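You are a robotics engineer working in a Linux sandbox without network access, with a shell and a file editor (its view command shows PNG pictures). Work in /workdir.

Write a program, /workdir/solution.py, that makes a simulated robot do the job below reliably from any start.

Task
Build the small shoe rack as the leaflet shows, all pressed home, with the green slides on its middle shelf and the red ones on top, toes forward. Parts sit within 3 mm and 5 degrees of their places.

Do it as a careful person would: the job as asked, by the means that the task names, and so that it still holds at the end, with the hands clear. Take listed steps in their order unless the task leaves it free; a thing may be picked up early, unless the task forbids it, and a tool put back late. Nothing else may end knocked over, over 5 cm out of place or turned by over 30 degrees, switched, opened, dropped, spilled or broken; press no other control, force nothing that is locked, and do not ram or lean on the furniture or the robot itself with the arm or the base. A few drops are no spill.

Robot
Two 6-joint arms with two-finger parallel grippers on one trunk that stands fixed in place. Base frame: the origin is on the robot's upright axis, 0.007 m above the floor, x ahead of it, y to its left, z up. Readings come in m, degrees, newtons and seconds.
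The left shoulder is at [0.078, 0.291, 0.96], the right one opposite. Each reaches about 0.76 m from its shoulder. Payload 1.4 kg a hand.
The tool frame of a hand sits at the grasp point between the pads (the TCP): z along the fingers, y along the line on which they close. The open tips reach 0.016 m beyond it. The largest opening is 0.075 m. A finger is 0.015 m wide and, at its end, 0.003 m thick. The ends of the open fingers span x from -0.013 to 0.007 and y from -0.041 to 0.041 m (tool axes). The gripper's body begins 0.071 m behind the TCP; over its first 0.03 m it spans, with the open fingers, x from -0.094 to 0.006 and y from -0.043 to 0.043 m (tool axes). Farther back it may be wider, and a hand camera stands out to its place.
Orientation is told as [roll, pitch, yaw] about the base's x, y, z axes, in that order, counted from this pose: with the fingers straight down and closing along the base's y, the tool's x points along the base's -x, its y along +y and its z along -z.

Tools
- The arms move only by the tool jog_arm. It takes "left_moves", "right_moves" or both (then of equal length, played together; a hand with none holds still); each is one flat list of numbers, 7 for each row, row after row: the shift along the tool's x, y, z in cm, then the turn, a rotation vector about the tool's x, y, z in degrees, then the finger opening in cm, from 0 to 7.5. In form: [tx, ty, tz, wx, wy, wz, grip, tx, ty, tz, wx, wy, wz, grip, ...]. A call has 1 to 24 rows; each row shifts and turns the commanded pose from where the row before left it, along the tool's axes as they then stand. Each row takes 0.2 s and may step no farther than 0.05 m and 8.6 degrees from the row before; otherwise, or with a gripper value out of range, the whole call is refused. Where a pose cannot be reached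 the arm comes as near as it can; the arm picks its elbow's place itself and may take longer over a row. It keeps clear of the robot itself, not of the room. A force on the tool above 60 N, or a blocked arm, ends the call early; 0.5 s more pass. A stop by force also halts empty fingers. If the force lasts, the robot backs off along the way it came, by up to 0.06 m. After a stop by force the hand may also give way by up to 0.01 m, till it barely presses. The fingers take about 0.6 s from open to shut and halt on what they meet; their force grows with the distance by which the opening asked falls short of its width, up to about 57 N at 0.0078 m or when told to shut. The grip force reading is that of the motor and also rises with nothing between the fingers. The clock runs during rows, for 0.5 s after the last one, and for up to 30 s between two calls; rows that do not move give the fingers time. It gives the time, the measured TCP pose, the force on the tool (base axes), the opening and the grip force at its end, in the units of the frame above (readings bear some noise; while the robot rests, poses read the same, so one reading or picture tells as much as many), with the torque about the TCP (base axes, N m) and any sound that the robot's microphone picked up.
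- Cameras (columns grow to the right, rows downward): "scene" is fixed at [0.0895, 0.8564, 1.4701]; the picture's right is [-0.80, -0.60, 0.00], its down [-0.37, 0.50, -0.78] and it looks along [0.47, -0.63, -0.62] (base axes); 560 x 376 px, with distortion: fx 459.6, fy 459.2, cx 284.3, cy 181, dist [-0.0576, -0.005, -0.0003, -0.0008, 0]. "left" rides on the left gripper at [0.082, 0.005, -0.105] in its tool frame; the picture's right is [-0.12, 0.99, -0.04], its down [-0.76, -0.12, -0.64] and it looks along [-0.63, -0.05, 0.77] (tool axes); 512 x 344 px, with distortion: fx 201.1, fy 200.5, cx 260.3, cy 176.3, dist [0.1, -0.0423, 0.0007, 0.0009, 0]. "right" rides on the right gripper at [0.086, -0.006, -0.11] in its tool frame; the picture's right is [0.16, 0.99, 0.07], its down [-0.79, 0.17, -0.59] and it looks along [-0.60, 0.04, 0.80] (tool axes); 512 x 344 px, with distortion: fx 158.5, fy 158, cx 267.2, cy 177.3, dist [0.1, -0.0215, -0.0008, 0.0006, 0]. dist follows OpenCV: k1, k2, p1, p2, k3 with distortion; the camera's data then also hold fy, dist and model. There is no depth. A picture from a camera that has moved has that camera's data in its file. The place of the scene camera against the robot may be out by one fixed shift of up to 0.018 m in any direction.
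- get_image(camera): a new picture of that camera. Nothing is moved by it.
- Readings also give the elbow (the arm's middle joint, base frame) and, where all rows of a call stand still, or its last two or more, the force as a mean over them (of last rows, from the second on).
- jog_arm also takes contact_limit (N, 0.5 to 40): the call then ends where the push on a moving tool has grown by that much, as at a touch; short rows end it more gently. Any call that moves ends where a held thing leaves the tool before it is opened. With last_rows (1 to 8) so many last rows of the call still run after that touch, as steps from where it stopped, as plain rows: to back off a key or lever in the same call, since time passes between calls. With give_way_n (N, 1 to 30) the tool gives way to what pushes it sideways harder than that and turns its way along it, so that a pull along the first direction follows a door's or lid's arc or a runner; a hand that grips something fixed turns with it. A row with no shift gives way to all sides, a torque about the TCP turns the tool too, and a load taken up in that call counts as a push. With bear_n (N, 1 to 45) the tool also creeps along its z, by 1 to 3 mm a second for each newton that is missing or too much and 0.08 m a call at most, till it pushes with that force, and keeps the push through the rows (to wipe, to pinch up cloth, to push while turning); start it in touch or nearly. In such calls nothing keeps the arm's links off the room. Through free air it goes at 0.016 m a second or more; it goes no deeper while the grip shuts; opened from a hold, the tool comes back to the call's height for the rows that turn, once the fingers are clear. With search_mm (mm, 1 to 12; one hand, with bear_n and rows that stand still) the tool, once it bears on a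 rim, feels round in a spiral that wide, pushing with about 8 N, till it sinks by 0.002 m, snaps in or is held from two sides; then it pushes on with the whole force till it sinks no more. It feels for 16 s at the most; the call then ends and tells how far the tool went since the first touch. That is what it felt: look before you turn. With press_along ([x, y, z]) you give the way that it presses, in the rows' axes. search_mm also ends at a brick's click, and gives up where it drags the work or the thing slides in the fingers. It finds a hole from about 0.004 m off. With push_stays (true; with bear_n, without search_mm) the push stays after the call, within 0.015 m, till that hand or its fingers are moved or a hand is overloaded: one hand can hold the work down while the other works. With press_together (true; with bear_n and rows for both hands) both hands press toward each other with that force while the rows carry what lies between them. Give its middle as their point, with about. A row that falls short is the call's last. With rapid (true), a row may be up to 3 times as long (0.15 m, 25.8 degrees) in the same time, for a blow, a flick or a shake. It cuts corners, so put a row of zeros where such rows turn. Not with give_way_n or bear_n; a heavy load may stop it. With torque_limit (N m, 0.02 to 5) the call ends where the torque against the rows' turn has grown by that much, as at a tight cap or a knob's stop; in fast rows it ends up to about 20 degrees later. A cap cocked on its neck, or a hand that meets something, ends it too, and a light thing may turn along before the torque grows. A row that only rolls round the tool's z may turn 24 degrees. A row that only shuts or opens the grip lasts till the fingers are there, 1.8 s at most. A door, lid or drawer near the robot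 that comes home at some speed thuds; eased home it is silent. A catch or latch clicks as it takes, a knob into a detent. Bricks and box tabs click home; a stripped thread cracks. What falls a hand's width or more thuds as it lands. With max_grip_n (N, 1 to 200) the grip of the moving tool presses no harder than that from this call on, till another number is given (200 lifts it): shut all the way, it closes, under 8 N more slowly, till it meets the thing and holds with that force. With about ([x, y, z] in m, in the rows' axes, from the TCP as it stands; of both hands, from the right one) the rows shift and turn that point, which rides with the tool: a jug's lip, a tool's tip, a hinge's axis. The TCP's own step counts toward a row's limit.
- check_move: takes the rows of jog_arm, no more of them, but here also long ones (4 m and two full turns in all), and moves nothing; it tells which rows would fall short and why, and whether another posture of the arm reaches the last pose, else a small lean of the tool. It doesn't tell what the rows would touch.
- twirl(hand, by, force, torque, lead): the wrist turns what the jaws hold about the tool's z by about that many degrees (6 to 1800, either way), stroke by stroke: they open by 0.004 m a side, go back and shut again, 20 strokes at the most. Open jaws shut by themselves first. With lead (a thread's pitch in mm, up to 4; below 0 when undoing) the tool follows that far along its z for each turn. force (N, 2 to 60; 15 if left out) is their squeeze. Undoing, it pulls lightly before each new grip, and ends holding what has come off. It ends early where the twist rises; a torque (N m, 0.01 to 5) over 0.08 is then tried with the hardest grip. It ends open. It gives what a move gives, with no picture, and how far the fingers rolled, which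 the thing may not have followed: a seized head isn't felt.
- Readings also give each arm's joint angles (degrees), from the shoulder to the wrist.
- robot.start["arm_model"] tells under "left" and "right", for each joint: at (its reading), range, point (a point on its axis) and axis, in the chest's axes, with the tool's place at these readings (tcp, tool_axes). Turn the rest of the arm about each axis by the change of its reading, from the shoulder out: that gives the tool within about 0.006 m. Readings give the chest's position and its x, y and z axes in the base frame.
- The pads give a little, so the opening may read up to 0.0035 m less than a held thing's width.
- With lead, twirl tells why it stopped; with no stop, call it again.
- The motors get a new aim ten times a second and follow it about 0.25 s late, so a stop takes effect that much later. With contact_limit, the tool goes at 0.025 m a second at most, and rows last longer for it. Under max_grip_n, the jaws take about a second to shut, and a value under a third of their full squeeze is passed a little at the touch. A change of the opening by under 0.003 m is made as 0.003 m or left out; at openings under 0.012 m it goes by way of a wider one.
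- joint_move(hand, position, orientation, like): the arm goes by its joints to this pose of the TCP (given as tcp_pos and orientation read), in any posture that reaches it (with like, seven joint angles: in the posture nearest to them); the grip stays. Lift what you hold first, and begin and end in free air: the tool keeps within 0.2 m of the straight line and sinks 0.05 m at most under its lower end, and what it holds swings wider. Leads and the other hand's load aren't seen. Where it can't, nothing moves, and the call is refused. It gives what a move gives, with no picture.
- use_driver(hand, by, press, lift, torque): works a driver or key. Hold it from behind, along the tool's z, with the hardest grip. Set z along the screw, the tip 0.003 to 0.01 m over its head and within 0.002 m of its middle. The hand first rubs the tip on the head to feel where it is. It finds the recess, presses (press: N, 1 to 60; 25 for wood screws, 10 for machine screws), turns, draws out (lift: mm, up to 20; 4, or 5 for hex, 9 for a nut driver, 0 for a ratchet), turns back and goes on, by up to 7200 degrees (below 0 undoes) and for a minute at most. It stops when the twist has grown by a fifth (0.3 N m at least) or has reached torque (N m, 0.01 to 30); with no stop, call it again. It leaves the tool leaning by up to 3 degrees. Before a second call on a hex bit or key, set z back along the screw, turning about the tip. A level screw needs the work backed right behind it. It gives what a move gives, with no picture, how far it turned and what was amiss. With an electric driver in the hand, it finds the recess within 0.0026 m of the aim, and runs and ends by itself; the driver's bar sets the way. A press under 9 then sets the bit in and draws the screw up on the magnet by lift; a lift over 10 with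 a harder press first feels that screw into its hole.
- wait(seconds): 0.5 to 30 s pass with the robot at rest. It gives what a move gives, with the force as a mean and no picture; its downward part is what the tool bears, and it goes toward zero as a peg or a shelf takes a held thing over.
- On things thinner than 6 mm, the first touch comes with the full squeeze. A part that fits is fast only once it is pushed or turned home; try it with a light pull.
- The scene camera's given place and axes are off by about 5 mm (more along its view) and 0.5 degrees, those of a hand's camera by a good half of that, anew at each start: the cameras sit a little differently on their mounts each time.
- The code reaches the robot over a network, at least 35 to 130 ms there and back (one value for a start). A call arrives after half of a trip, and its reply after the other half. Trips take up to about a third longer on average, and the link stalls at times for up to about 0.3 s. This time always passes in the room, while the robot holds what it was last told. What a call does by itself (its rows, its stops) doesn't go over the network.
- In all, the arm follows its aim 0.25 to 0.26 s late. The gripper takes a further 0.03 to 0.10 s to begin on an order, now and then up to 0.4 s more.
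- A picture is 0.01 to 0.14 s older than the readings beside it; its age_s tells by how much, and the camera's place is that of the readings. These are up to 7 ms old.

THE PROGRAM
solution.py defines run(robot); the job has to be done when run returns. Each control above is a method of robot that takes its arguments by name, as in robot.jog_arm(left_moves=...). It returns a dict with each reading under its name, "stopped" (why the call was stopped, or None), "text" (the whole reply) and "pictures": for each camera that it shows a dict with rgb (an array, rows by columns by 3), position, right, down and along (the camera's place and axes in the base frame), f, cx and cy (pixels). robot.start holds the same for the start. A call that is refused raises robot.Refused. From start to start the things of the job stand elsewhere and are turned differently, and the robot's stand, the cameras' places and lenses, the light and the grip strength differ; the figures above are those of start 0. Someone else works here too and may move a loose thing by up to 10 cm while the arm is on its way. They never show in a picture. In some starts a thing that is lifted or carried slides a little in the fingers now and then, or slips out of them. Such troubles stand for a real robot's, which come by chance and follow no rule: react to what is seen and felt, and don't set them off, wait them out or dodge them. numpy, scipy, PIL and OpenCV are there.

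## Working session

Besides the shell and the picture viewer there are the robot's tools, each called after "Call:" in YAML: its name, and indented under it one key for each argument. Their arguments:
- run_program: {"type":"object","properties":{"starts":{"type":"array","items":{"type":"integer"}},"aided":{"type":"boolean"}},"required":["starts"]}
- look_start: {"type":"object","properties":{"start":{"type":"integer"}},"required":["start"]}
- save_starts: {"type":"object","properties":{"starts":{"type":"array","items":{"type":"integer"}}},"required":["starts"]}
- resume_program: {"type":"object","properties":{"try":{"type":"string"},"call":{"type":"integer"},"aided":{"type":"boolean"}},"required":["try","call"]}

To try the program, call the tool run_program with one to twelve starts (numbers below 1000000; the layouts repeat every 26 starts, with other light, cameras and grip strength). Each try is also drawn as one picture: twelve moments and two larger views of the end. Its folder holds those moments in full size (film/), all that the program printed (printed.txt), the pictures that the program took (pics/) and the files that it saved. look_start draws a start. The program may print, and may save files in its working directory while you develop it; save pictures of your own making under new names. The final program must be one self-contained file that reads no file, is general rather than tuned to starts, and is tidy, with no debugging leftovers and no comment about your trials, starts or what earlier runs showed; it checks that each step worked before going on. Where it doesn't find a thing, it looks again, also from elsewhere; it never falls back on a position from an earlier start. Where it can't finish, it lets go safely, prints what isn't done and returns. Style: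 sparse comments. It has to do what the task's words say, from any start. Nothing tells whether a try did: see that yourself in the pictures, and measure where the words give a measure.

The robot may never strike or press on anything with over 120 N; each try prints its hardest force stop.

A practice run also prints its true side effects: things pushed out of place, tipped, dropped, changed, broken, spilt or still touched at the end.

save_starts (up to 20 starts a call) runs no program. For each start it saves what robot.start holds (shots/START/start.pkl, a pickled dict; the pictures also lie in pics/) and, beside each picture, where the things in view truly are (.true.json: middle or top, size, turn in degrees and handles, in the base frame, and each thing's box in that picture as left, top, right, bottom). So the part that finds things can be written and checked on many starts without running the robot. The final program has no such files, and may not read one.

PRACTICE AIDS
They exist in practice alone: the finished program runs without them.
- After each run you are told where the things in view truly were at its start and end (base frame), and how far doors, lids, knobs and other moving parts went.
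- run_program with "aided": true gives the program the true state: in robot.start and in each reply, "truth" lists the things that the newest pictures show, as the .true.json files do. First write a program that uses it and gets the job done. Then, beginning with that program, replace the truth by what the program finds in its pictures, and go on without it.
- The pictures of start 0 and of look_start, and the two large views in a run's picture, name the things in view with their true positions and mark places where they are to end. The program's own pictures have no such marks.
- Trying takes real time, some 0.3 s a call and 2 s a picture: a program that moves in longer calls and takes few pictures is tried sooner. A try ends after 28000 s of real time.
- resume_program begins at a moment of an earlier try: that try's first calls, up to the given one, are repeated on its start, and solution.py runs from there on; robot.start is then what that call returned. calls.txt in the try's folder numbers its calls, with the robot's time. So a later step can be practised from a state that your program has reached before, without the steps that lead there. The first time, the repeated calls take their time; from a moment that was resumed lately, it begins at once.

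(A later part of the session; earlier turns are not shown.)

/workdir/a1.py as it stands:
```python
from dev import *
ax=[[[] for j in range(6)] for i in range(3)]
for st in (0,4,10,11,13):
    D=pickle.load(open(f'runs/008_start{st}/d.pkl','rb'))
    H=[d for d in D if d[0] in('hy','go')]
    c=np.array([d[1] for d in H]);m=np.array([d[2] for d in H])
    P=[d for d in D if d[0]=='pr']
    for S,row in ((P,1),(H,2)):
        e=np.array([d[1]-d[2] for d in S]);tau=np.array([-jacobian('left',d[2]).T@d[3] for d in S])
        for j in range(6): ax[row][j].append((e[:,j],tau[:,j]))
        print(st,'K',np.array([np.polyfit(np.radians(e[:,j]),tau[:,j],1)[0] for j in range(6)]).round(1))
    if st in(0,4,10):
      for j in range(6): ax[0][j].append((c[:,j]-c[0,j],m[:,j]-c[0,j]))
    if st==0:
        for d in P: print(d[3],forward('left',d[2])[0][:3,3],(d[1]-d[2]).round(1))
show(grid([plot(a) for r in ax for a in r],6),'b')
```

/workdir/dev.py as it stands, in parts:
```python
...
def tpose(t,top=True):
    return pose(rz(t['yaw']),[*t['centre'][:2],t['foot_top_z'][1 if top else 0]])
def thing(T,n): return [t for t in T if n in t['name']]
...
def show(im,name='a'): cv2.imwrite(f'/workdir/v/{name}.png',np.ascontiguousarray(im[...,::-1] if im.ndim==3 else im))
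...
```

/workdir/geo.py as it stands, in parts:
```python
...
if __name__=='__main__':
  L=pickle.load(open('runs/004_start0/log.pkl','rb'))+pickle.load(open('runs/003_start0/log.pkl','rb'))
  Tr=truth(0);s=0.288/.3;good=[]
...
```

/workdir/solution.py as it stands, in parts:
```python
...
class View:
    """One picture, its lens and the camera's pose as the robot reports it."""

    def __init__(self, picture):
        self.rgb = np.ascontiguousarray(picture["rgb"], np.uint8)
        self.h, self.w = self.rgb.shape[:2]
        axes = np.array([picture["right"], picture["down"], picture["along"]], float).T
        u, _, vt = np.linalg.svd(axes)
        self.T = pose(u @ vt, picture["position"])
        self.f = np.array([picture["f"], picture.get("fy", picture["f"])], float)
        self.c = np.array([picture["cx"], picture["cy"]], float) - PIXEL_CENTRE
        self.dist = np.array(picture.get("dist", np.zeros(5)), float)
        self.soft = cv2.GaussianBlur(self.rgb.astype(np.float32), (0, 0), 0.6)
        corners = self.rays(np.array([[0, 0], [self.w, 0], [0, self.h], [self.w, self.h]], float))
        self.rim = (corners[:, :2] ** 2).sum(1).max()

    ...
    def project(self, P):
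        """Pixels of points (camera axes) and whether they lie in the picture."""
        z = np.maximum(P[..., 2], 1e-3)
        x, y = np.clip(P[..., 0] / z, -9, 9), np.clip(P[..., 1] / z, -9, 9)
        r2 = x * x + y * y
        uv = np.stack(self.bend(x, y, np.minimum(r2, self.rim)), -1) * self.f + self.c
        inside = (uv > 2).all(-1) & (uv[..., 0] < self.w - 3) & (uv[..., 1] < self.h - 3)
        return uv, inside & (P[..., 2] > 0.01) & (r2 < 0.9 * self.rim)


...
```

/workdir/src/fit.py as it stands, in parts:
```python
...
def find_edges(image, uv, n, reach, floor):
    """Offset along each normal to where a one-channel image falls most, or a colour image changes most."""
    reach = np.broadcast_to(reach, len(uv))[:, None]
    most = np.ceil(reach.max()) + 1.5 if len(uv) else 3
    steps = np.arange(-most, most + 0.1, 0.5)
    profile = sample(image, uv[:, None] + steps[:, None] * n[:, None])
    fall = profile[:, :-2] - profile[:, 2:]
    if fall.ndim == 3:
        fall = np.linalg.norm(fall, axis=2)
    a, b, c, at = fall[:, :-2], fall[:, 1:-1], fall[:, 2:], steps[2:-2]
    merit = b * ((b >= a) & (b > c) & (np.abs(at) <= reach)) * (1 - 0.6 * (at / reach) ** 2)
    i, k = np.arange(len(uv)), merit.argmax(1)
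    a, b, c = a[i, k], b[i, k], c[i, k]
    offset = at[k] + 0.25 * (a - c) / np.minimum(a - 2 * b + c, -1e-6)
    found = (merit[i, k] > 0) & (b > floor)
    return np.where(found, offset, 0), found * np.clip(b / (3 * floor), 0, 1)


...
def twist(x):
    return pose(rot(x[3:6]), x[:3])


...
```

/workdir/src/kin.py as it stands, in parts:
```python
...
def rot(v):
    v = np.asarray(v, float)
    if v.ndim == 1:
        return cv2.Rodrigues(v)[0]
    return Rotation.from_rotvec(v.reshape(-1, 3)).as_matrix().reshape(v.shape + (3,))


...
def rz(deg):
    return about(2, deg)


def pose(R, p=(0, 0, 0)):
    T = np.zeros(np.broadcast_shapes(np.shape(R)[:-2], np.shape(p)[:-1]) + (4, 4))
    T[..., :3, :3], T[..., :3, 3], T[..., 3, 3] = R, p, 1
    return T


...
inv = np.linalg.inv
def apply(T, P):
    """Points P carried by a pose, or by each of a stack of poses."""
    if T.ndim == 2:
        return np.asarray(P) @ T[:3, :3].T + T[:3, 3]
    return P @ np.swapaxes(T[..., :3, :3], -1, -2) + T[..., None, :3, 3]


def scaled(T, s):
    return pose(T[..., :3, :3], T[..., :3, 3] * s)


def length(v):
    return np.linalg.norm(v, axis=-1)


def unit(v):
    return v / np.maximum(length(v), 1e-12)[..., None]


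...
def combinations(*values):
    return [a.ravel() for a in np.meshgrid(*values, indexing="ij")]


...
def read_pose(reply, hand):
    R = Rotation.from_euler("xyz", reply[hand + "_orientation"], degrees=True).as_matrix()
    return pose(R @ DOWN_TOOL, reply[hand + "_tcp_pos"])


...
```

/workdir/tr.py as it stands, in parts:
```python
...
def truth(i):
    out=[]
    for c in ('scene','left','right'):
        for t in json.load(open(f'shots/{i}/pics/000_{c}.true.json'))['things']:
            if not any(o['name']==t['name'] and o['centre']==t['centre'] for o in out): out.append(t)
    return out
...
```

View /workdir/v/a.png

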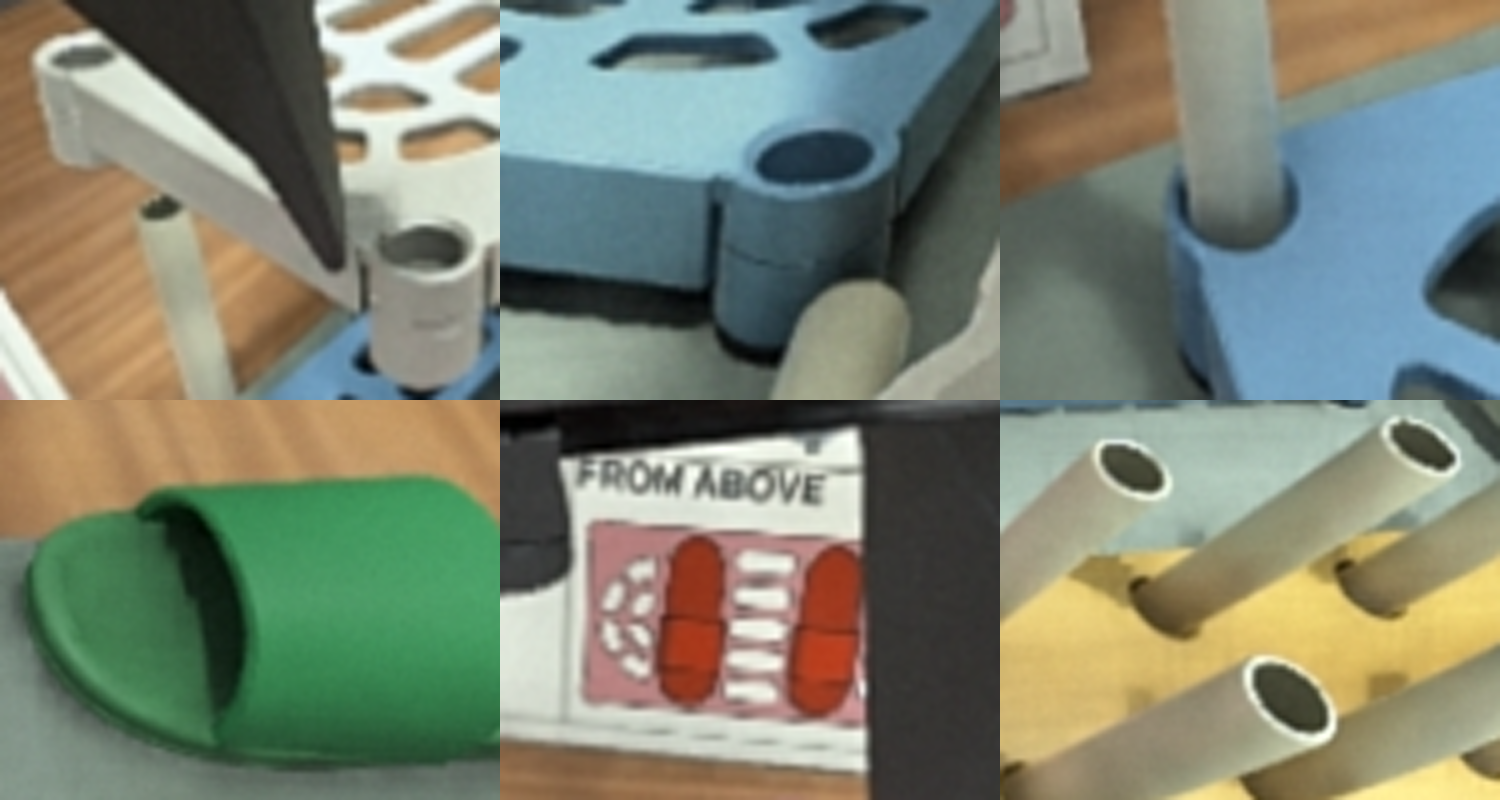

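```bash
cd /workdir && cat > src/shapes.py <<'EOF'


# ---------------------------------------------------------------- shapes, at their nominal size

SHELF_HALF, SHELF_HEIGHT, PLATE, SKIRT = np.array([0.1476, 0.0726]), 0.030, 0.004, 0.017
BOSS_AT, BOSS_RADIUS, SOCKET_RADIUS, SOCKET_DEPTH = np.array([0.1376, 0.0625]), 0.0124, 0.0084, 0.012
CORNERS = np.array([[-1, 1, 0], [1, 1, 0], [-1, -1, 0], [1, -1, 0]]) * np.r_[BOSS_AT, 0]
SLOT_PITCH, RIM_AT = np.array([0.0564, 0.0255]), 0.0659
TUBE_RADIUS, TUBE_LENGTH = 0.008, 0.127
STOREY = TUBE_LENGTH + SHELF_HEIGHT - 2 * SOCKET_DEPTH
BLOCK_HALF, BLOCK_HEIGHT = np.array([0.13, 0.042]), 0.026
BLOCK_HOLES = np.array([[x, y, 0.006] for x in (-0.105, -0.035, 0.035, 0.105) for y in (-0.024, 0.024)])
SLIDE_HALF, SLIDE_HEIGHT, SOLE, STRAP = np.array([0.0675, 0.0285]), 0.0505, 0.013, (-0.004, 0.038)
SLIDE_AT = 0.056


def ring(radius, z, n=24):
    a = np.linspace(0, 2 * np.pi, n, endpoint=False)
    return np.stack([radius * np.cos(a), radius * np.sin(a), np.full(n, z)], 1)


def box_corners(low, high):
    return np.array(list(itertools.product(*zip(low, high))), float)


def silhouette(pieces, eye, step):
    """Outline of convex pieces seen from eye. Rows: point, tangent, outward direction, wall depth."""
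    ahead = unit(np.vstack(pieces).mean(0) - eye)
    across = np.linalg.svd(ahead[None])[2][1:]

    def flat(P):
        return np.float32(1000 * (P - eye) @ across.T / np.maximum((P - eye) @ ahead, 1e-3)[:, None])

    hulls = [piece[cv2.convexHull(flat(piece), returnPoints=False)[:, 0]] for piece in pieces]
    rows = []
    for hull in hulls:
        sides = np.roll(hull, -1, 0) - hull
        run = np.r_[0, np.cumsum(length(np.cross(sides, unit(hull - eye))))]
        at = np.interp(np.arange(step / 2, run[-1], step), run, np.arange(len(run)))
        k = at.astype(int)
        P = hull[k] + (at - k)[:, None] * sides[k]
        out = unit(np.cross(sides[k], P - eye))
        out *= np.sign((out * (P - hull.mean(0))).sum(1))[:, None]
        keep = np.ones(len(P), bool)
        for other in (flat(h) for h in hulls if h is not hull):
            a, b = flat(P + 0.0005 * out)[:, None] - other, np.roll(other, -1, 0) - other
            turn = a[..., 0] * b[:, 1] - a[..., 1] * b[:, 0]
            keep &= (turn > 0).any(1) & (turn < 0).any(1)
        rows.append(np.c_[P, unit(sides[k]), out, np.zeros(len(P))][keep])
    return np.vstack(rows)


def shelf_pattern():
    """Edges of a shelf's top face, in the rows of silhouette."""
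    rows = []

    def line(a, b, out, n, wall=PLATE):
        rows.extend([*np.add(a, t * np.subtract(b, a)), *out, wall] for t in (np.arange(n) + 0.5) / n)

    def arc(centre, radius, a, b, n, way, wall=PLATE):
        for u in rz(a + (b - a) * (np.arange(n) + 0.5) / n)[:, :2, 0]:
            rows.append([*(centre + radius * u), *(way * u), wall])

    long, wide, fillet = 0.0239, 0.00815, 0.0074
    for x, y in np.array(list(itertools.product(range(-1, 2), range(-2, 3)))) * SLOT_PITCH:
        line((x, y + wide), (x + long - fillet, y + wide), (0, -1), 3)
        arc((x + long - fillet, y + wide - fillet), fillet, 0, 90, 3, -1)
    fan = np.array([0.0868, 0])
    for inner, outer, a, b in ((0.0105, 0.0253, 0, 90), (0.0343, 0.0493, 0, 45), (0.0343, 0.0493, 45, 90)):
        arc(fan, outer, a + (b - a) / 4, b - (b - a) / 4, 4, -1)
        if b - a < 90:
            arc(fan, inner, a + 14, b - 14, 2, 1)
        for angle, way in ((a, 1), (b, -1)):
            u, v = rz(angle)[:2, 0], way * rz(angle)[:2, 1]
            line(fan + u * (inner + 0.004) + v * 0.0038, fan + u * (outer - 0.004) + v * 0.0038, v, 2)
    line((0, SHELF_HALF[1]), (0.128, SHELF_HALF[1]), (0, 1), 16, SKIRT)
    line((SHELF_HALF[0], 0), (SHELF_HALF[0], 0.053), (1, 0), 8, SKIRT)
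    arc(BOSS_AT, BOSS_RADIUS, -25, 115, 6, 1, SHELF_HEIGHT)
    x, y, u, v, wall = np.vstack([np.array(rows) * [i, j, i, j, 1] for i in (1, -1) for j in (1, -1)]).T
    return np.stack([x, y, 0 * x, -v, u, 0 * x, u, v, 0 * x, wall], 1)


def slide_pieces():
    a = np.radians(np.arange(0, 91, 10))
    heel = np.stack([-0.0430 - 0.0245 * np.cos(a), 0.0228 * np.sin(a)], 1)
    toe = np.stack([0.0300 + 0.0375 * np.cos(a), 0.0270 * np.sin(a)], 1)
    sole = np.array([[x, s * y, z] for x, y in np.vstack([heel, toe]) for s in (1, -1) for z in (0.001, SOLE)])
    arch = np.stack([SLIDE_HALF[1] * np.cos(a), SOLE + (SLIDE_HEIGHT - SOLE) * np.sin(a)], 1)
    return [sole, np.array([[x, s * y, z] for y, z in arch for s in (1, -1) for x in STRAP])]


class Shape:
    """Edges to look for, and boxes (low, high corner) that hide or stop other things."""

    def __init__(self, pieces, step, inset, boxes, pattern=None):
        self.pieces, self.step, self.inset, self.pattern = pieces, step, inset, pattern
        self.boxes = np.array(boxes, float)
        self.middle = (self.boxes[:, 0].min(0) + self.boxes[:, 1].max(0)) / 2
        grids = [combinations(*[np.linspace(a, b, int((b - a) / 0.03) + 2) for a, b in box.T]) for box in self.boxes]
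        self.points = np.vstack([np.stack(g, 1) for g in grids])

    def edges(self, eye):
        if self.pattern is not None and eye[2] > 0.12 * length(eye):
            return self.pattern
        return silhouette(self.pieces, eye, self.step)


PLATE_BOX = [[*-SHELF_HALF, -SKIRT], [*SHELF_HALF, 0]]
BLOCK_BOX = [[*-BLOCK_HALF, 0], [*BLOCK_HALF, BLOCK_HEIGHT]]
BOSS = np.vstack([ring(BOSS_RADIUS, 0), ring(BOSS_RADIUS, -SHELF_HEIGHT)])
SHELF = Shape([box_corners(*PLATE_BOX)] + [c + BOSS for c in CORNERS], 0.003, 0.0035,
              [PLATE_BOX] + [[c - [0.011, 0.011, SHELF_HEIGHT], c + [0.011, 0.011, 0]] for c in CORNERS], shelf_pattern())
TUBE = Shape([np.vstack([ring(TUBE_RADIUS, 0), ring(TUBE_RADIUS, TUBE_LENGTH)])], 0.002, 0.002,
             [[[-0.0075, -0.0075, 0], [0.0075, 0.0075, TUBE_LENGTH]]])
BLOCK = Shape([box_corners(*BLOCK_BOX)], 0.004, 0.006, [BLOCK_BOX])
SLIDE = Shape(slide_pieces(), 0.0025, 0.005, [[[-SLIDE_HALF[0], -0.022, 0], [SLIDE_HALF[0], 0.022, SOLE]],
                                             [[STRAP[0], -0.027, 0], [STRAP[1], 0.027, 0.032]],
                                             [[STRAP[0], -0.018, 0], [STRAP[1], 0.018, SLIDE_HEIGHT]]])

# A finger's sections along the tool's z: where its back edge lies and how thick it is at its front.
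FINGER_Z = np.array([-0.072, -0.056, -0.040, -0.020, -0.008, 0.0, 0.007, 0.013, 0.016])
FINGER_BACK = np.array([-0.068, -0.056, -0.0437, -0.0304, -0.023, -0.0178, -0.0114, -0.0059, -0.002])
FINGER_THICK = np.array([0.029, 0.028, 0.0198, 0.0111, 0.0069, 0.0057, 0.0045, 0.0034, 0.003])
FINGER_FRONT = 0.005
FINGERTIP = np.array([0.003, 0, 0.016])


def finger_edges(width):
    z = np.linspace(-0.039, 0.0125, 24)
    rows = []
    for side in (1, -1):
        back = np.stack([np.interp(z, FINGER_Z, FINGER_BACK), 0 * z + side * width / 2, z], 1)
        outer = np.stack([0 * z + FINGER_FRONT, side * (width / 2 + np.interp(z, FINGER_Z, FINGER_THICK)), z], 1)
        for P, way in ((back, -side), (outer, side)):
            rows.append(np.c_[P, unit(np.gradient(P, axis=0)), np.tile([0, way, 0, 0], (len(z), 1))])
        rows.append([[0.0043, side * (width / 2 + 0.0013), 0.016, 0, 1, 0, 0.6, 0, 0.8, 0]] * 3)
    return np.vstack(rows)


def hand_pieces(width):
    """Convex pieces of a hand that its own camera sees."""
    pieces = [box_corners((-0.094, -0.052, -0.094), (0.006, 0.052, -0.066)),
              box_corners((-0.08, -0.04, -0.16), (-0.004, 0.04, -0.09))]
    for side in (1, -1):
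        y = side * width / 2
        cuts = np.array([[[back, y, z], [FINGER_FRONT, y, z], [FINGER_FRONT, y + side * thick, z]]
                         for z, back, thick in zip(FINGER_Z, FINGER_BACK, FINGER_THICK)])
        pieces += [cuts[:4].reshape(-1, 3), cuts[3:].reshape(-1, 3)]
    return pieces


def hand_balls(width, camera):
    """Balls (x, y, z, radius) that fill a hand."""
    balls = []
    for z in (0.0135, 0.005, -0.006, -0.019, -0.035, -0.057):
        back, thick = np.interp(z, FINGER_Z, FINGER_BACK), np.interp(z, FINGER_Z, FINGER_THICK)
        for x, r in ((FINGER_FRONT - thick / 2, thick / 2), (back / 2, thick / 3), (back + thick / 4, thick / 4)):
            balls += [[x, side * (width / 2 + r), z, r + 0.001] for side in (1, -1)]
    balls += [[x, y, -0.085, 0.018] for x in (-0.08, -0.044, -0.008) for y in (-0.034, 0, 0.034)]
    balls += [[-0.044, 0, z, 0.036] for z in (-0.11, -0.14)]
    balls += [[*(camera + [0.006, 0, -0.008]), 0.021]]
    balls += [[x, 0, -0.112, 0.01] for x in (0.01, 0.035, 0.06)]
    return np.array(balls)


def link_balls(joints):
    """Centres and radii of balls that fill an arm's links."""
    mix = np.array([[0.5, 0.5, 0, 0], [0.25, 0.75, 0, 0], [0, 1, 0, 0], [0, 0.8, 0.2, 0], [0, 0.6, 0.4, 0],
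                    [0, 0.4, 0.6, 0], [0, 0.2, 0.8, 0], [0, 0, 1, 0], [0, 0, 0.5, 0.5], [0, 0, 0, 1]])
    return mix @ joints[..., 1:5, :], np.array([0.045, 0.045, 0.055, 0.05, 0.045, 0.04, 0.04, 0.042, 0.042, 0.042])
EOF
cat > src/cam.py <<'EOF'


# ---------------------------------------------------------------- pictures


class View:
    """One picture, its lens and the camera's pose as the robot reports it."""

    def __init__(self, camera, picture):
        self.camera = camera
        self.rgb = np.ascontiguousarray(picture["rgb"], np.uint8)
        self.h, self.w = self.rgb.shape[:2]
        u, _, vt = np.linalg.svd(np.array([picture["right"], picture["down"], picture["along"]], float).T)
        self.T = pose(u @ vt, picture["position"])
        self.f = np.float32([picture["f"], picture.get("fy", picture["f"])])
        self.c = np.float32([picture["cx"], picture["cy"]])
        self.dist = [float(k) for k in picture.get("dist", np.zeros(5))]
        self.soft = cv2.GaussianBlur(self.rgb.astype(np.float32), (0, 0), 0.6)
        self.mask = np.zeros((self.h, self.w), np.uint8)
        r = np.linspace(0, 3, 600)
        bent = self.bend(r, 0 * r, r * r)[0]
        self.rim = float(r[np.argmax(np.r_[np.diff(bent) < 0.002, True])] ** 2)

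    def bend(self, x, y, r2):
        k1, k2, p1, p2, k3 = self.dist
        k = 1 + r2 * (k1 + r2 * (k2 + r2 * k3))
        return x * k + 2 * p1 * x * y + p2 * (r2 + 2 * x * x), y * k + p1 * (r2 + 2 * y * y) + 2 * p2 * x * y

    def project(self, P):
        """Pixels of points (camera axes) and whether they lie in the picture."""
        z = np.maximum(P[..., 2], 1e-3)
        x, y = np.clip(P[..., 0] / z, -9, 9), np.clip(P[..., 1] / z, -9, 9)
        r2 = x * x + y * y
        u, v = self.bend(x, y, np.minimum(r2, self.rim))
        u, v = u * self.f[0] + self.c[0], v * self.f[1] + self.c[1]
        inside = (u > 3) & (v > 3) & (u < self.w - 4) & (v < self.h - 4)
        return np.stack([u, v], -1), inside & (z > 0.01) & (r2 < 0.9 * self.rim)

    def cover(self, pieces):
        for piece in pieces:
            cv2.fillConvexPoly(self.mask, cv2.convexHull(np.int32(self.project(piece)[0])), 255)
        self.mask = cv2.dilate(self.mask, np.ones((9, 9), np.uint8))

    def shows(self, P):
        uv, inside = self.project(P)
        return uv, inside & (sample(self.mask, uv) == 0)

    def tinted(self, tint):
        return self.soft if tint is None else self.soft @ np.float32(tint)


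def sample(image, uv):
    flat = np.asarray(uv, np.float32).reshape(-1, 2)
    n = len(flat)
    grid = np.zeros((n + -n % 512 or 512, 2), np.float32)
    grid[:n] = flat
    out = cv2.remap(image, grid.reshape(-1, 512, 2), None, cv2.INTER_LINEAR, borderMode=cv2.BORDER_REPLICATE)
    return out.reshape(len(grid), -1)[:n].reshape(uv.shape[:-1] + image.shape[2:])


def edge_frame(view, T, edges):
    """Pixels of edge points, outward normals there, and how a shift of each point moves it along its normal."""
    P = apply(T, edges[:, :3])
    uv = view.project(P)[0]
    flow = (view.project(P[:, None] + 1e-4 * T[:3, :3].T)[0] - uv[:, None]) / 1e-4
    along = unit(np.einsum("ni,nij->nj", edges[:, 3:6], flow))
    normal = np.stack([along[:, 1], -along[:, 0]], 1)
    slope = np.einsum("nij,nj->ni", flow, normal)
    way = np.where((slope * edges[:, 6:9]).sum(1) < 0, -1, 1)[:, None]
    return uv, normal * way, slope * way


def find_edges(image, uv, normal, reach, floor):
    """Offset along each normal to where a one-channel image falls most, or a colour image changes most."""
    reach = reach[:, None]
    most = np.ceil(reach.max()) + 1.5
    steps = np.arange(-most, most + 0.1, 0.5)
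    line, aside = uv[:, None] + steps[:, None] * normal[:, None], (normal[:, ::-1] * [0.8, -0.8])[:, None]
    profile = (sample(image, line + aside) + sample(image, line - aside)) / 2
    fall = profile[:, :-2] - profile[:, 2:]
    if fall.ndim == 3:
        fall = length(fall)
    a, b, c, at = fall[:, :-2], fall[:, 1:-1], fall[:, 2:], steps[2:-2]
    merit = b * ((b >= a) & (b > c) & (np.abs(at) <= reach)) * (1 - 0.6 * (at / reach) ** 2)
    i, k = np.arange(len(uv)), merit.argmax(1)
    a, b, c = a[i, k], b[i, k], c[i, k]
    offset = at[k] + 0.25 * (a - c) / np.minimum(a - 2 * b + c, -1e-6)
    found = (merit[i, k] > 0) & (b > floor)
    return np.where(found, offset, 0), found * np.clip(b / (3 * floor), 0, 1)


def contrast(view, image, poses, pairs):
    """For each pose, how plainly the inner points of the pairs stand out from the outer ones."""
    uv, ok = view.shows(apply(np.float32(poses), pairs))
    inner, outer = np.split(sample(image, uv), 2, 1)
    if image.ndim == 3:
        merit = np.tanh(length(inner - outer) / 40) - 0.2
    else:
        merit = np.tanh((inner - outer) / (0.15 * np.abs(inner) + 8))
    return (merit * np.logical_and(*np.split(ok, 2, 1))).mean(1)


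def likely_shifts(view, image, T, spread, edges, inset, rng):
    """The few shifts of pose T, drawn from its spread, that suit the picture best."""
    edges = edges[rng.permutation(len(edges))[:140]]
    pairs = np.float32(np.vstack([edges[:, :3] + way * inset * edges[:, 6:9] for way in (-1, 1)]))
    J = np.c_[edges[:, 6:9], np.cross(edges[:, :3], edges[:, 6:9])]
    blur = np.sqrt(((J @ spread) * J).sum(1).mean()) / inset
    root = np.linalg.cholesky(spread).T

    def merit(Z):
        return contrast(view, image, T @ twist(Z @ root), pairs) - 0.004 * (Z * Z).sum(1)

    Z = np.vstack([np.zeros(6), 1.3 * rng.normal(size=(int(np.clip(200 * blur ** 2, 80, 3000)), 6))])
    score = merit(Z)
    keep = int(np.clip(5 * blur, 3, 24))
    for step in np.geomspace(0.5, min(0.25, 0.2 / blur), 3 if blur < 1 else 6):
        Z = Z[np.argsort(-score)[:keep]]
        tries = Z[:, None] + step * rng.normal(size=(len(Z), 30, 6)) * (np.arange(30) > 0)[:, None]
        score = merit(tries.reshape(-1, 6)).reshape(len(Z), -1)
        Z, score = tries[np.arange(len(Z)), score.argmax(1)], score.max(1)
        keep = max(3, keep * 3 // 4)
    return Z[np.argsort(-score)[:1 if blur < 1 else 3]] @ root


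class Fit:
    """A shift of pose T that puts a shape's edges on the picture's, its information, and the share of edges met."""

    EDGE_NOISE, FAINTEST = 1.0, 2.5

    def __init__(self, view, image, T, spread, visible_edges, start):
        self.count, self.share = 0, 0.0
        # Two further unknowns: how far blur moves every edge, and how much of a thin wall counts to the top.
        prior = np.diag([0.0] * 6 + [1 / 0.25 ** 2, 1 / 0.2 ** 2])
        prior[:6, :6] = inv(spread)
        usual = np.r_[np.zeros(7), 0.25]
        x = np.r_[start, usual[6:]]
        for reach in (5, 3.5, 2.5, 1.5, 1.5):
            at = T @ twist(x)
            edges = visible_edges(at)
            if len(edges) < 12:
                return
            uv, normal, slope = edge_frame(view, at, edges)
            span = np.clip((slope * edges[:, 6:9]).sum(1) * 0.008, 1.5, reach)
            offset, weight = find_edges(image, uv, normal, span, self.FAINTEST)
            wall = np.maximum(-slope[:, 2] * edges[:, 9], 0)
            J = np.c_[slope @ rot(x[3:6]).T, np.cross(edges[:, :3], slope), np.ones(len(uv)), wall * np.exp(-(wall / 3) ** 2)]
            offset -= J[:, 6:] @ x[6:]
            step = np.zeros(8)
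            for width in (1.0, 0.5, 0.3, 0.25):
                w = weight / (1 + ((offset - J @ step) / max(reach * width, 0.6)) ** 2) ** 2 / self.EDGE_NOISE ** 2
                info = J.T @ (J * w[:, None]) + prior
                step = np.linalg.solve(info, J.T @ (w * offset) - prior @ (x - usual))
            x += step
        self.met = (weight > 0) & (np.abs(offset - J @ step) < 0.8)
        self.count, self.share = self.met.sum(), self.met.mean()
        self.shift, self.spread, self.pose = x[:6], inv(info)[:6, :6], T @ twist(x)
        self.surprise = np.sqrt(x[:6] @ prior[:6, :6] @ x[:6])
        self.edges, self.uv, self.normal = edges, uv, normal
EOF
rm -f src/fit.py; mv src/geofit.py src/explib.py e?.py geo.py fing.py a1.py reach*.py old/
cat > slidefit.py <<'EOF'
import os;os.environ['MODS']='kin shapes cam'
from dev import *
from scipy.optimize import least_squares
rng=np.random.default_rng(0)
L=pickle.load(open('runs/004_start0/log.pkl','rb'));TR=truth(0);s=.96
def vis(v,shape):
    def f(T):
        e=shape.edges(inv(T)[:3,3]);e=e[v.shows(apply(T,e[:,:3]))[1]]
        return e[(edge_frame(v,T,e)[2]*e[:,6:9]).sum(1)*shape.inset>.6] if len(e) else e
    return f
def loc(v,shape,tint,T,S):
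    im=v.tinted(tint);f=vis(v,shape)
    if len(f(T))<30: return None
    return max((Fit(v,im,T,S,f,d) for d in likely_shifts(v,im,T,S,f(T),shape.inset,rng)),key=lambda f:f.count)
V=[];Wp=scaled(tpose(thing(TR,'pink')[0]),1/s)
for l in L[:8]:
    v=View('left',l['pic']);rd=read_pose(l['read'],'left');M=inv(rd)@v.T;v.cover([apply(inv(M),p) for p in hand_pieces(.075)])
    C=scaled(rd@twist(np.r_[.0055,-.0025,-.002,np.radians([.8,.5,-4.5])])@M,1/s)
    t=time.time();f=loc(v,SHELF,(.9,-.6,.4),inv(C)@Wp,np.diag([.008]*3+[.03]*3)**2);print(f.count,f.share,time.time()-t)
    for k,t in enumerate(thing(TR,'green')):
        T=f.pose@inv(Wp)@scaled(tpose(t,False),1/s)
        if len(vis(v,SLIDE)(T))>30: V.append((v,k,T))
g0=np.array([-.043,.0245,.0228,.03,.0375,.027,.001,.013,.0285,.013,.0505,-.004,.038,.0,.0,.0,.0,0,0,0,0,0,0])
def pieces(g):
    a=np.radians(np.arange(0,91,10));p=lambda c,e:np.abs(c)**(1+e*30)
    heel=np.stack([g[0]-g[1]*p(np.cos(a),g[13]),g[2]*p(np.sin(a),g[13])],1);toe=np.stack([g[3]+g[4]*p(np.cos(a),g[14]),g[5]*p(np.sin(a),g[14])],1)
    sole=np.array([[x,s*y,z] for x,y in np.vstack([heel,toe]) for s in(1,-1) for z in g[6:8]])
    return [sole,np.array([[x,s*g[8]*p(np.cos(b),g[15]),g[9]+(h-g[9])*p(np.sin(b),g[15])] for b in a for s in(1,-1) for x,h in((g[11],g[10]),(g[12],g[10]+g[16]))])]
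def off(g,k): return pose(rz(g[19+3*k]*1000),[g[17+3*k],g[18+3*k],0])
def dist(g,v,k,T,pts):
    return np.max([[cv2.pointPolygonTest(cv2.convexHull(np.float32(v.project(apply(T@off(g,k),P))[0])),tuple(map(float,u)),True) for u in pts] for P in [pieces(g)][0]],0) if 0 else np.max([[cv2.pointPolygonTest(H,tuple(map(float,u)),True) for u in pts] for H in [cv2.convexHull(np.float32(v.project(apply(T@off(g,k),P))[0])) for P in pieces(g)]],0)
g=g0.copy()
for reach in (7,5,4,3,2):
    E=[];SLIDE.pieces=pieces(g)
    for v,k,T in V:
        A=T@off(g,k);uv,n,_=edge_frame(v,A,vis(v,SLIDE)(A));o,w=find_edges(v.tinted((-.6,1,-.4)),uv,n,np.full(len(uv),reach),2.5);E.append((uv+o[:,None]*n)[w>0])
    sg=np.r_[[.005]*17,[.0005]*6]
    r=least_squares(lambda g:np.concatenate([dist(g/1000,*a,e) for a,e in zip(V,E)]+[(g/1000-g0)/sg*.5]),g*1000+1e-3,loss='soft_l1',f_scale=.5,jac=lambda G:np.stack([(np.concatenate([dist((G+d)/1000,*a,e)-dist((G-d)/1000,*a,e) for a,e in zip(V,E)]+[2*d/1000/sg*.5]))/.1 for d in np.eye(len(G))*.05],1),max_nfev=6)
    g=r.x/1000;print(r.x.round(1),np.median(abs(r.fun)))
ims=[];SLIDE.pieces=pieces(g)
for v,k,T in V:
    A=T@off(g,k);uv=edge_frame(v,A,vis(v,SLIDE)(A))[0];im=cv2.resize(v.rgb//(1+v.mask[...,None]//255),None,fx=2,fy=2,interpolation=cv2.INTER_CUBIC)
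    for u in uv: cv2.circle(im,tuple(np.int32(u*2+1)),1,(255,0,0),-1)
    c=np.int32(uv.mean(0)*2);ims.append(np.pad(im,((200,200),(200,200),(0,0)))[c[1]+50:c[1]+350,c[0]+20:c[0]+380][::-1,::-1])
show(grid(ims[:12],4))
EOF
python slidefit.py
```

```text
554 0.992831541218638 0.06042766571044922
466 0.9978586723768736 0.04476332664489746
359 0.9497354497354498 0.036217451095581055
340 0.9659090909090909 0.038027286529541016
398 0.995 0.03970646858215332
240 0.9876543209876543 0.03376197814941406Traceback (most recent call last):
  File "/workdir/slidefit.py", line 19, in <module>
    t=time.time();f=loc(v,SHELF,(.9,-.6,.4),inv(C)@Wp,np.diag([.008]*3+[.03]*3)**2);print(f.count,f.share,time.time()-t)
                                                                                          ^^^^^^^
AttributeError: 'NoneType' object has no attribute 'count'
```

View /workdir/v/a.png

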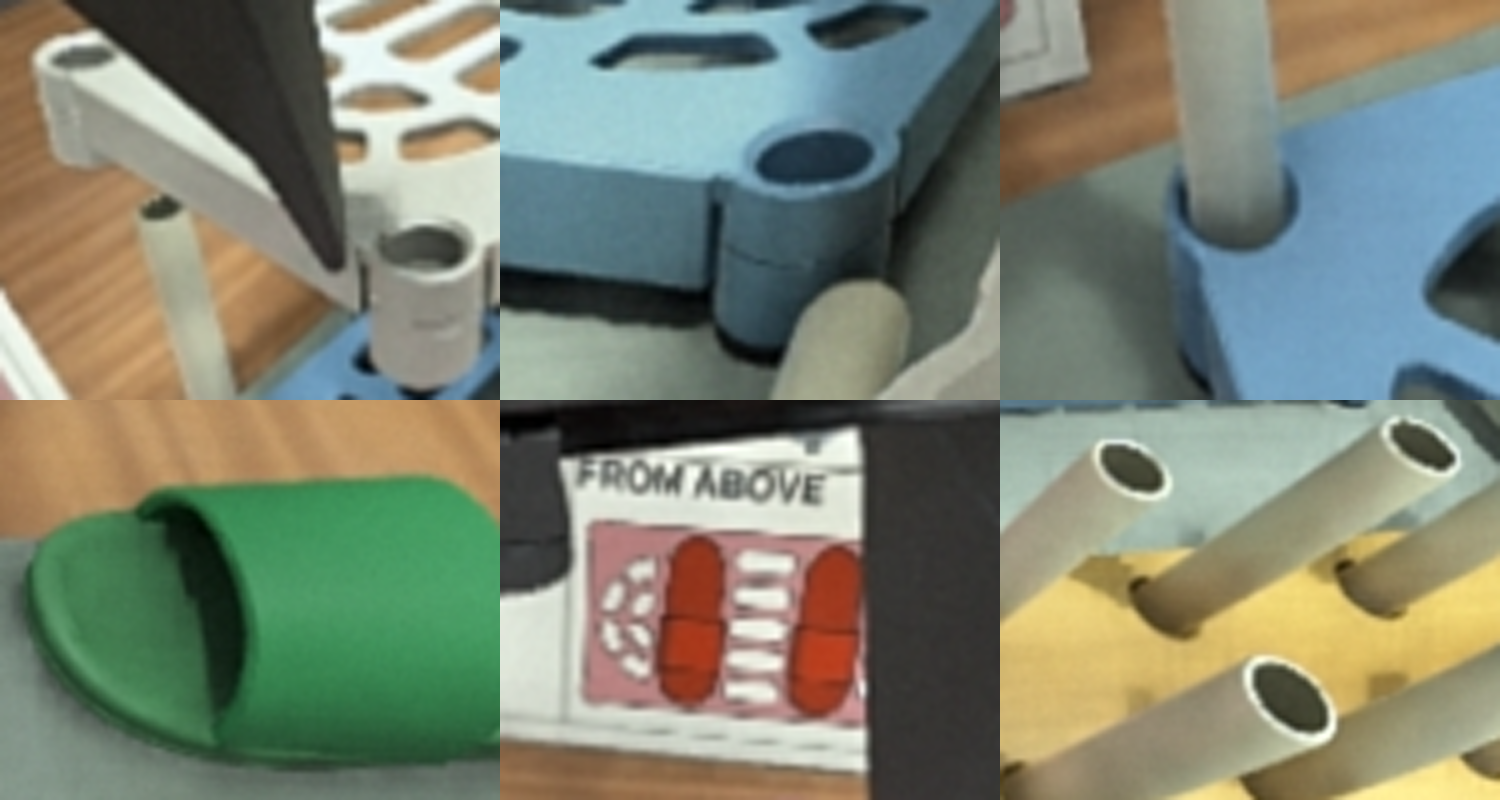

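```bash
cd /workdir && sed -i 's/;print(f.count,f.share,time.time()-t)//; s/T=f.pose@inv(Wp)@scaled/T=(f.pose@inv(Wp) if f else inv(C))@scaled/' slidefit.py && python - <<'EOF'
s=open('/workdir/slidefit.py').read()
s=s.replace("        if len(vis(v,SLIDE)(T))>30: V.append((v,k,T))","        if not f: T=loc(v,SLIDE,(-.6,1,-.4),T,np.diag([.004]*3+[.01]*3)**2).pose\n        if len(vis(v,SLIDE)(T))>30: V.append((v,k,T))")
open('/workdir/slidefit.py','w').write(s)
EOF
python slidefit.py
```

```text
[-43.8  23.2  22.3  30.8  36.8  27.5  13.3  15.6  28.3  10.4  52.1  -3.9  37.9  -1.7  -2.9  -1.9  -7.    1.   -0.4  -0.7  -0.6   0.5   0. ] 0.5176160631737134
[-44.7  22.8  22.7  36.9  30.6  26.4  14.1  15.3  27.3   9.2  51.6  -4.2  38.4   0.5  -1.7  -5.6  -9.1   1.3  -0.1  -0.5  -0.6   0.7  -0.1] 0.3253539556777908
[-45.   22.2  22.7  36.9  30.9  26.5  14.1  15.2  27.3   9.3  51.6  -4.   38.4   1.1  -1.8  -5.6  -8.8   1.   -0.1  -0.5  -0.9   0.6  -0. ] 0.3189156104981185
[-44.5  22.9  22.7  35.6  32.2  26.6  14.4  15.1  27.3   9.4  51.5  -4.   38.4   0.2  -2.5  -5.6  -8.9   1.2  -0.2  -0.6  -0.9   0.6  -0.1] 0.31381863389508924
[-43.5  23.9  22.8  36.8  31.1  26.5  14.7  15.1  27.3   9.4  51.4  -4.   38.4  -0.6  -2.   -6.   -8.9   1.2  -0.2  -0.6  -1.    0.6  -0.1] 0.3037159275937455
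```

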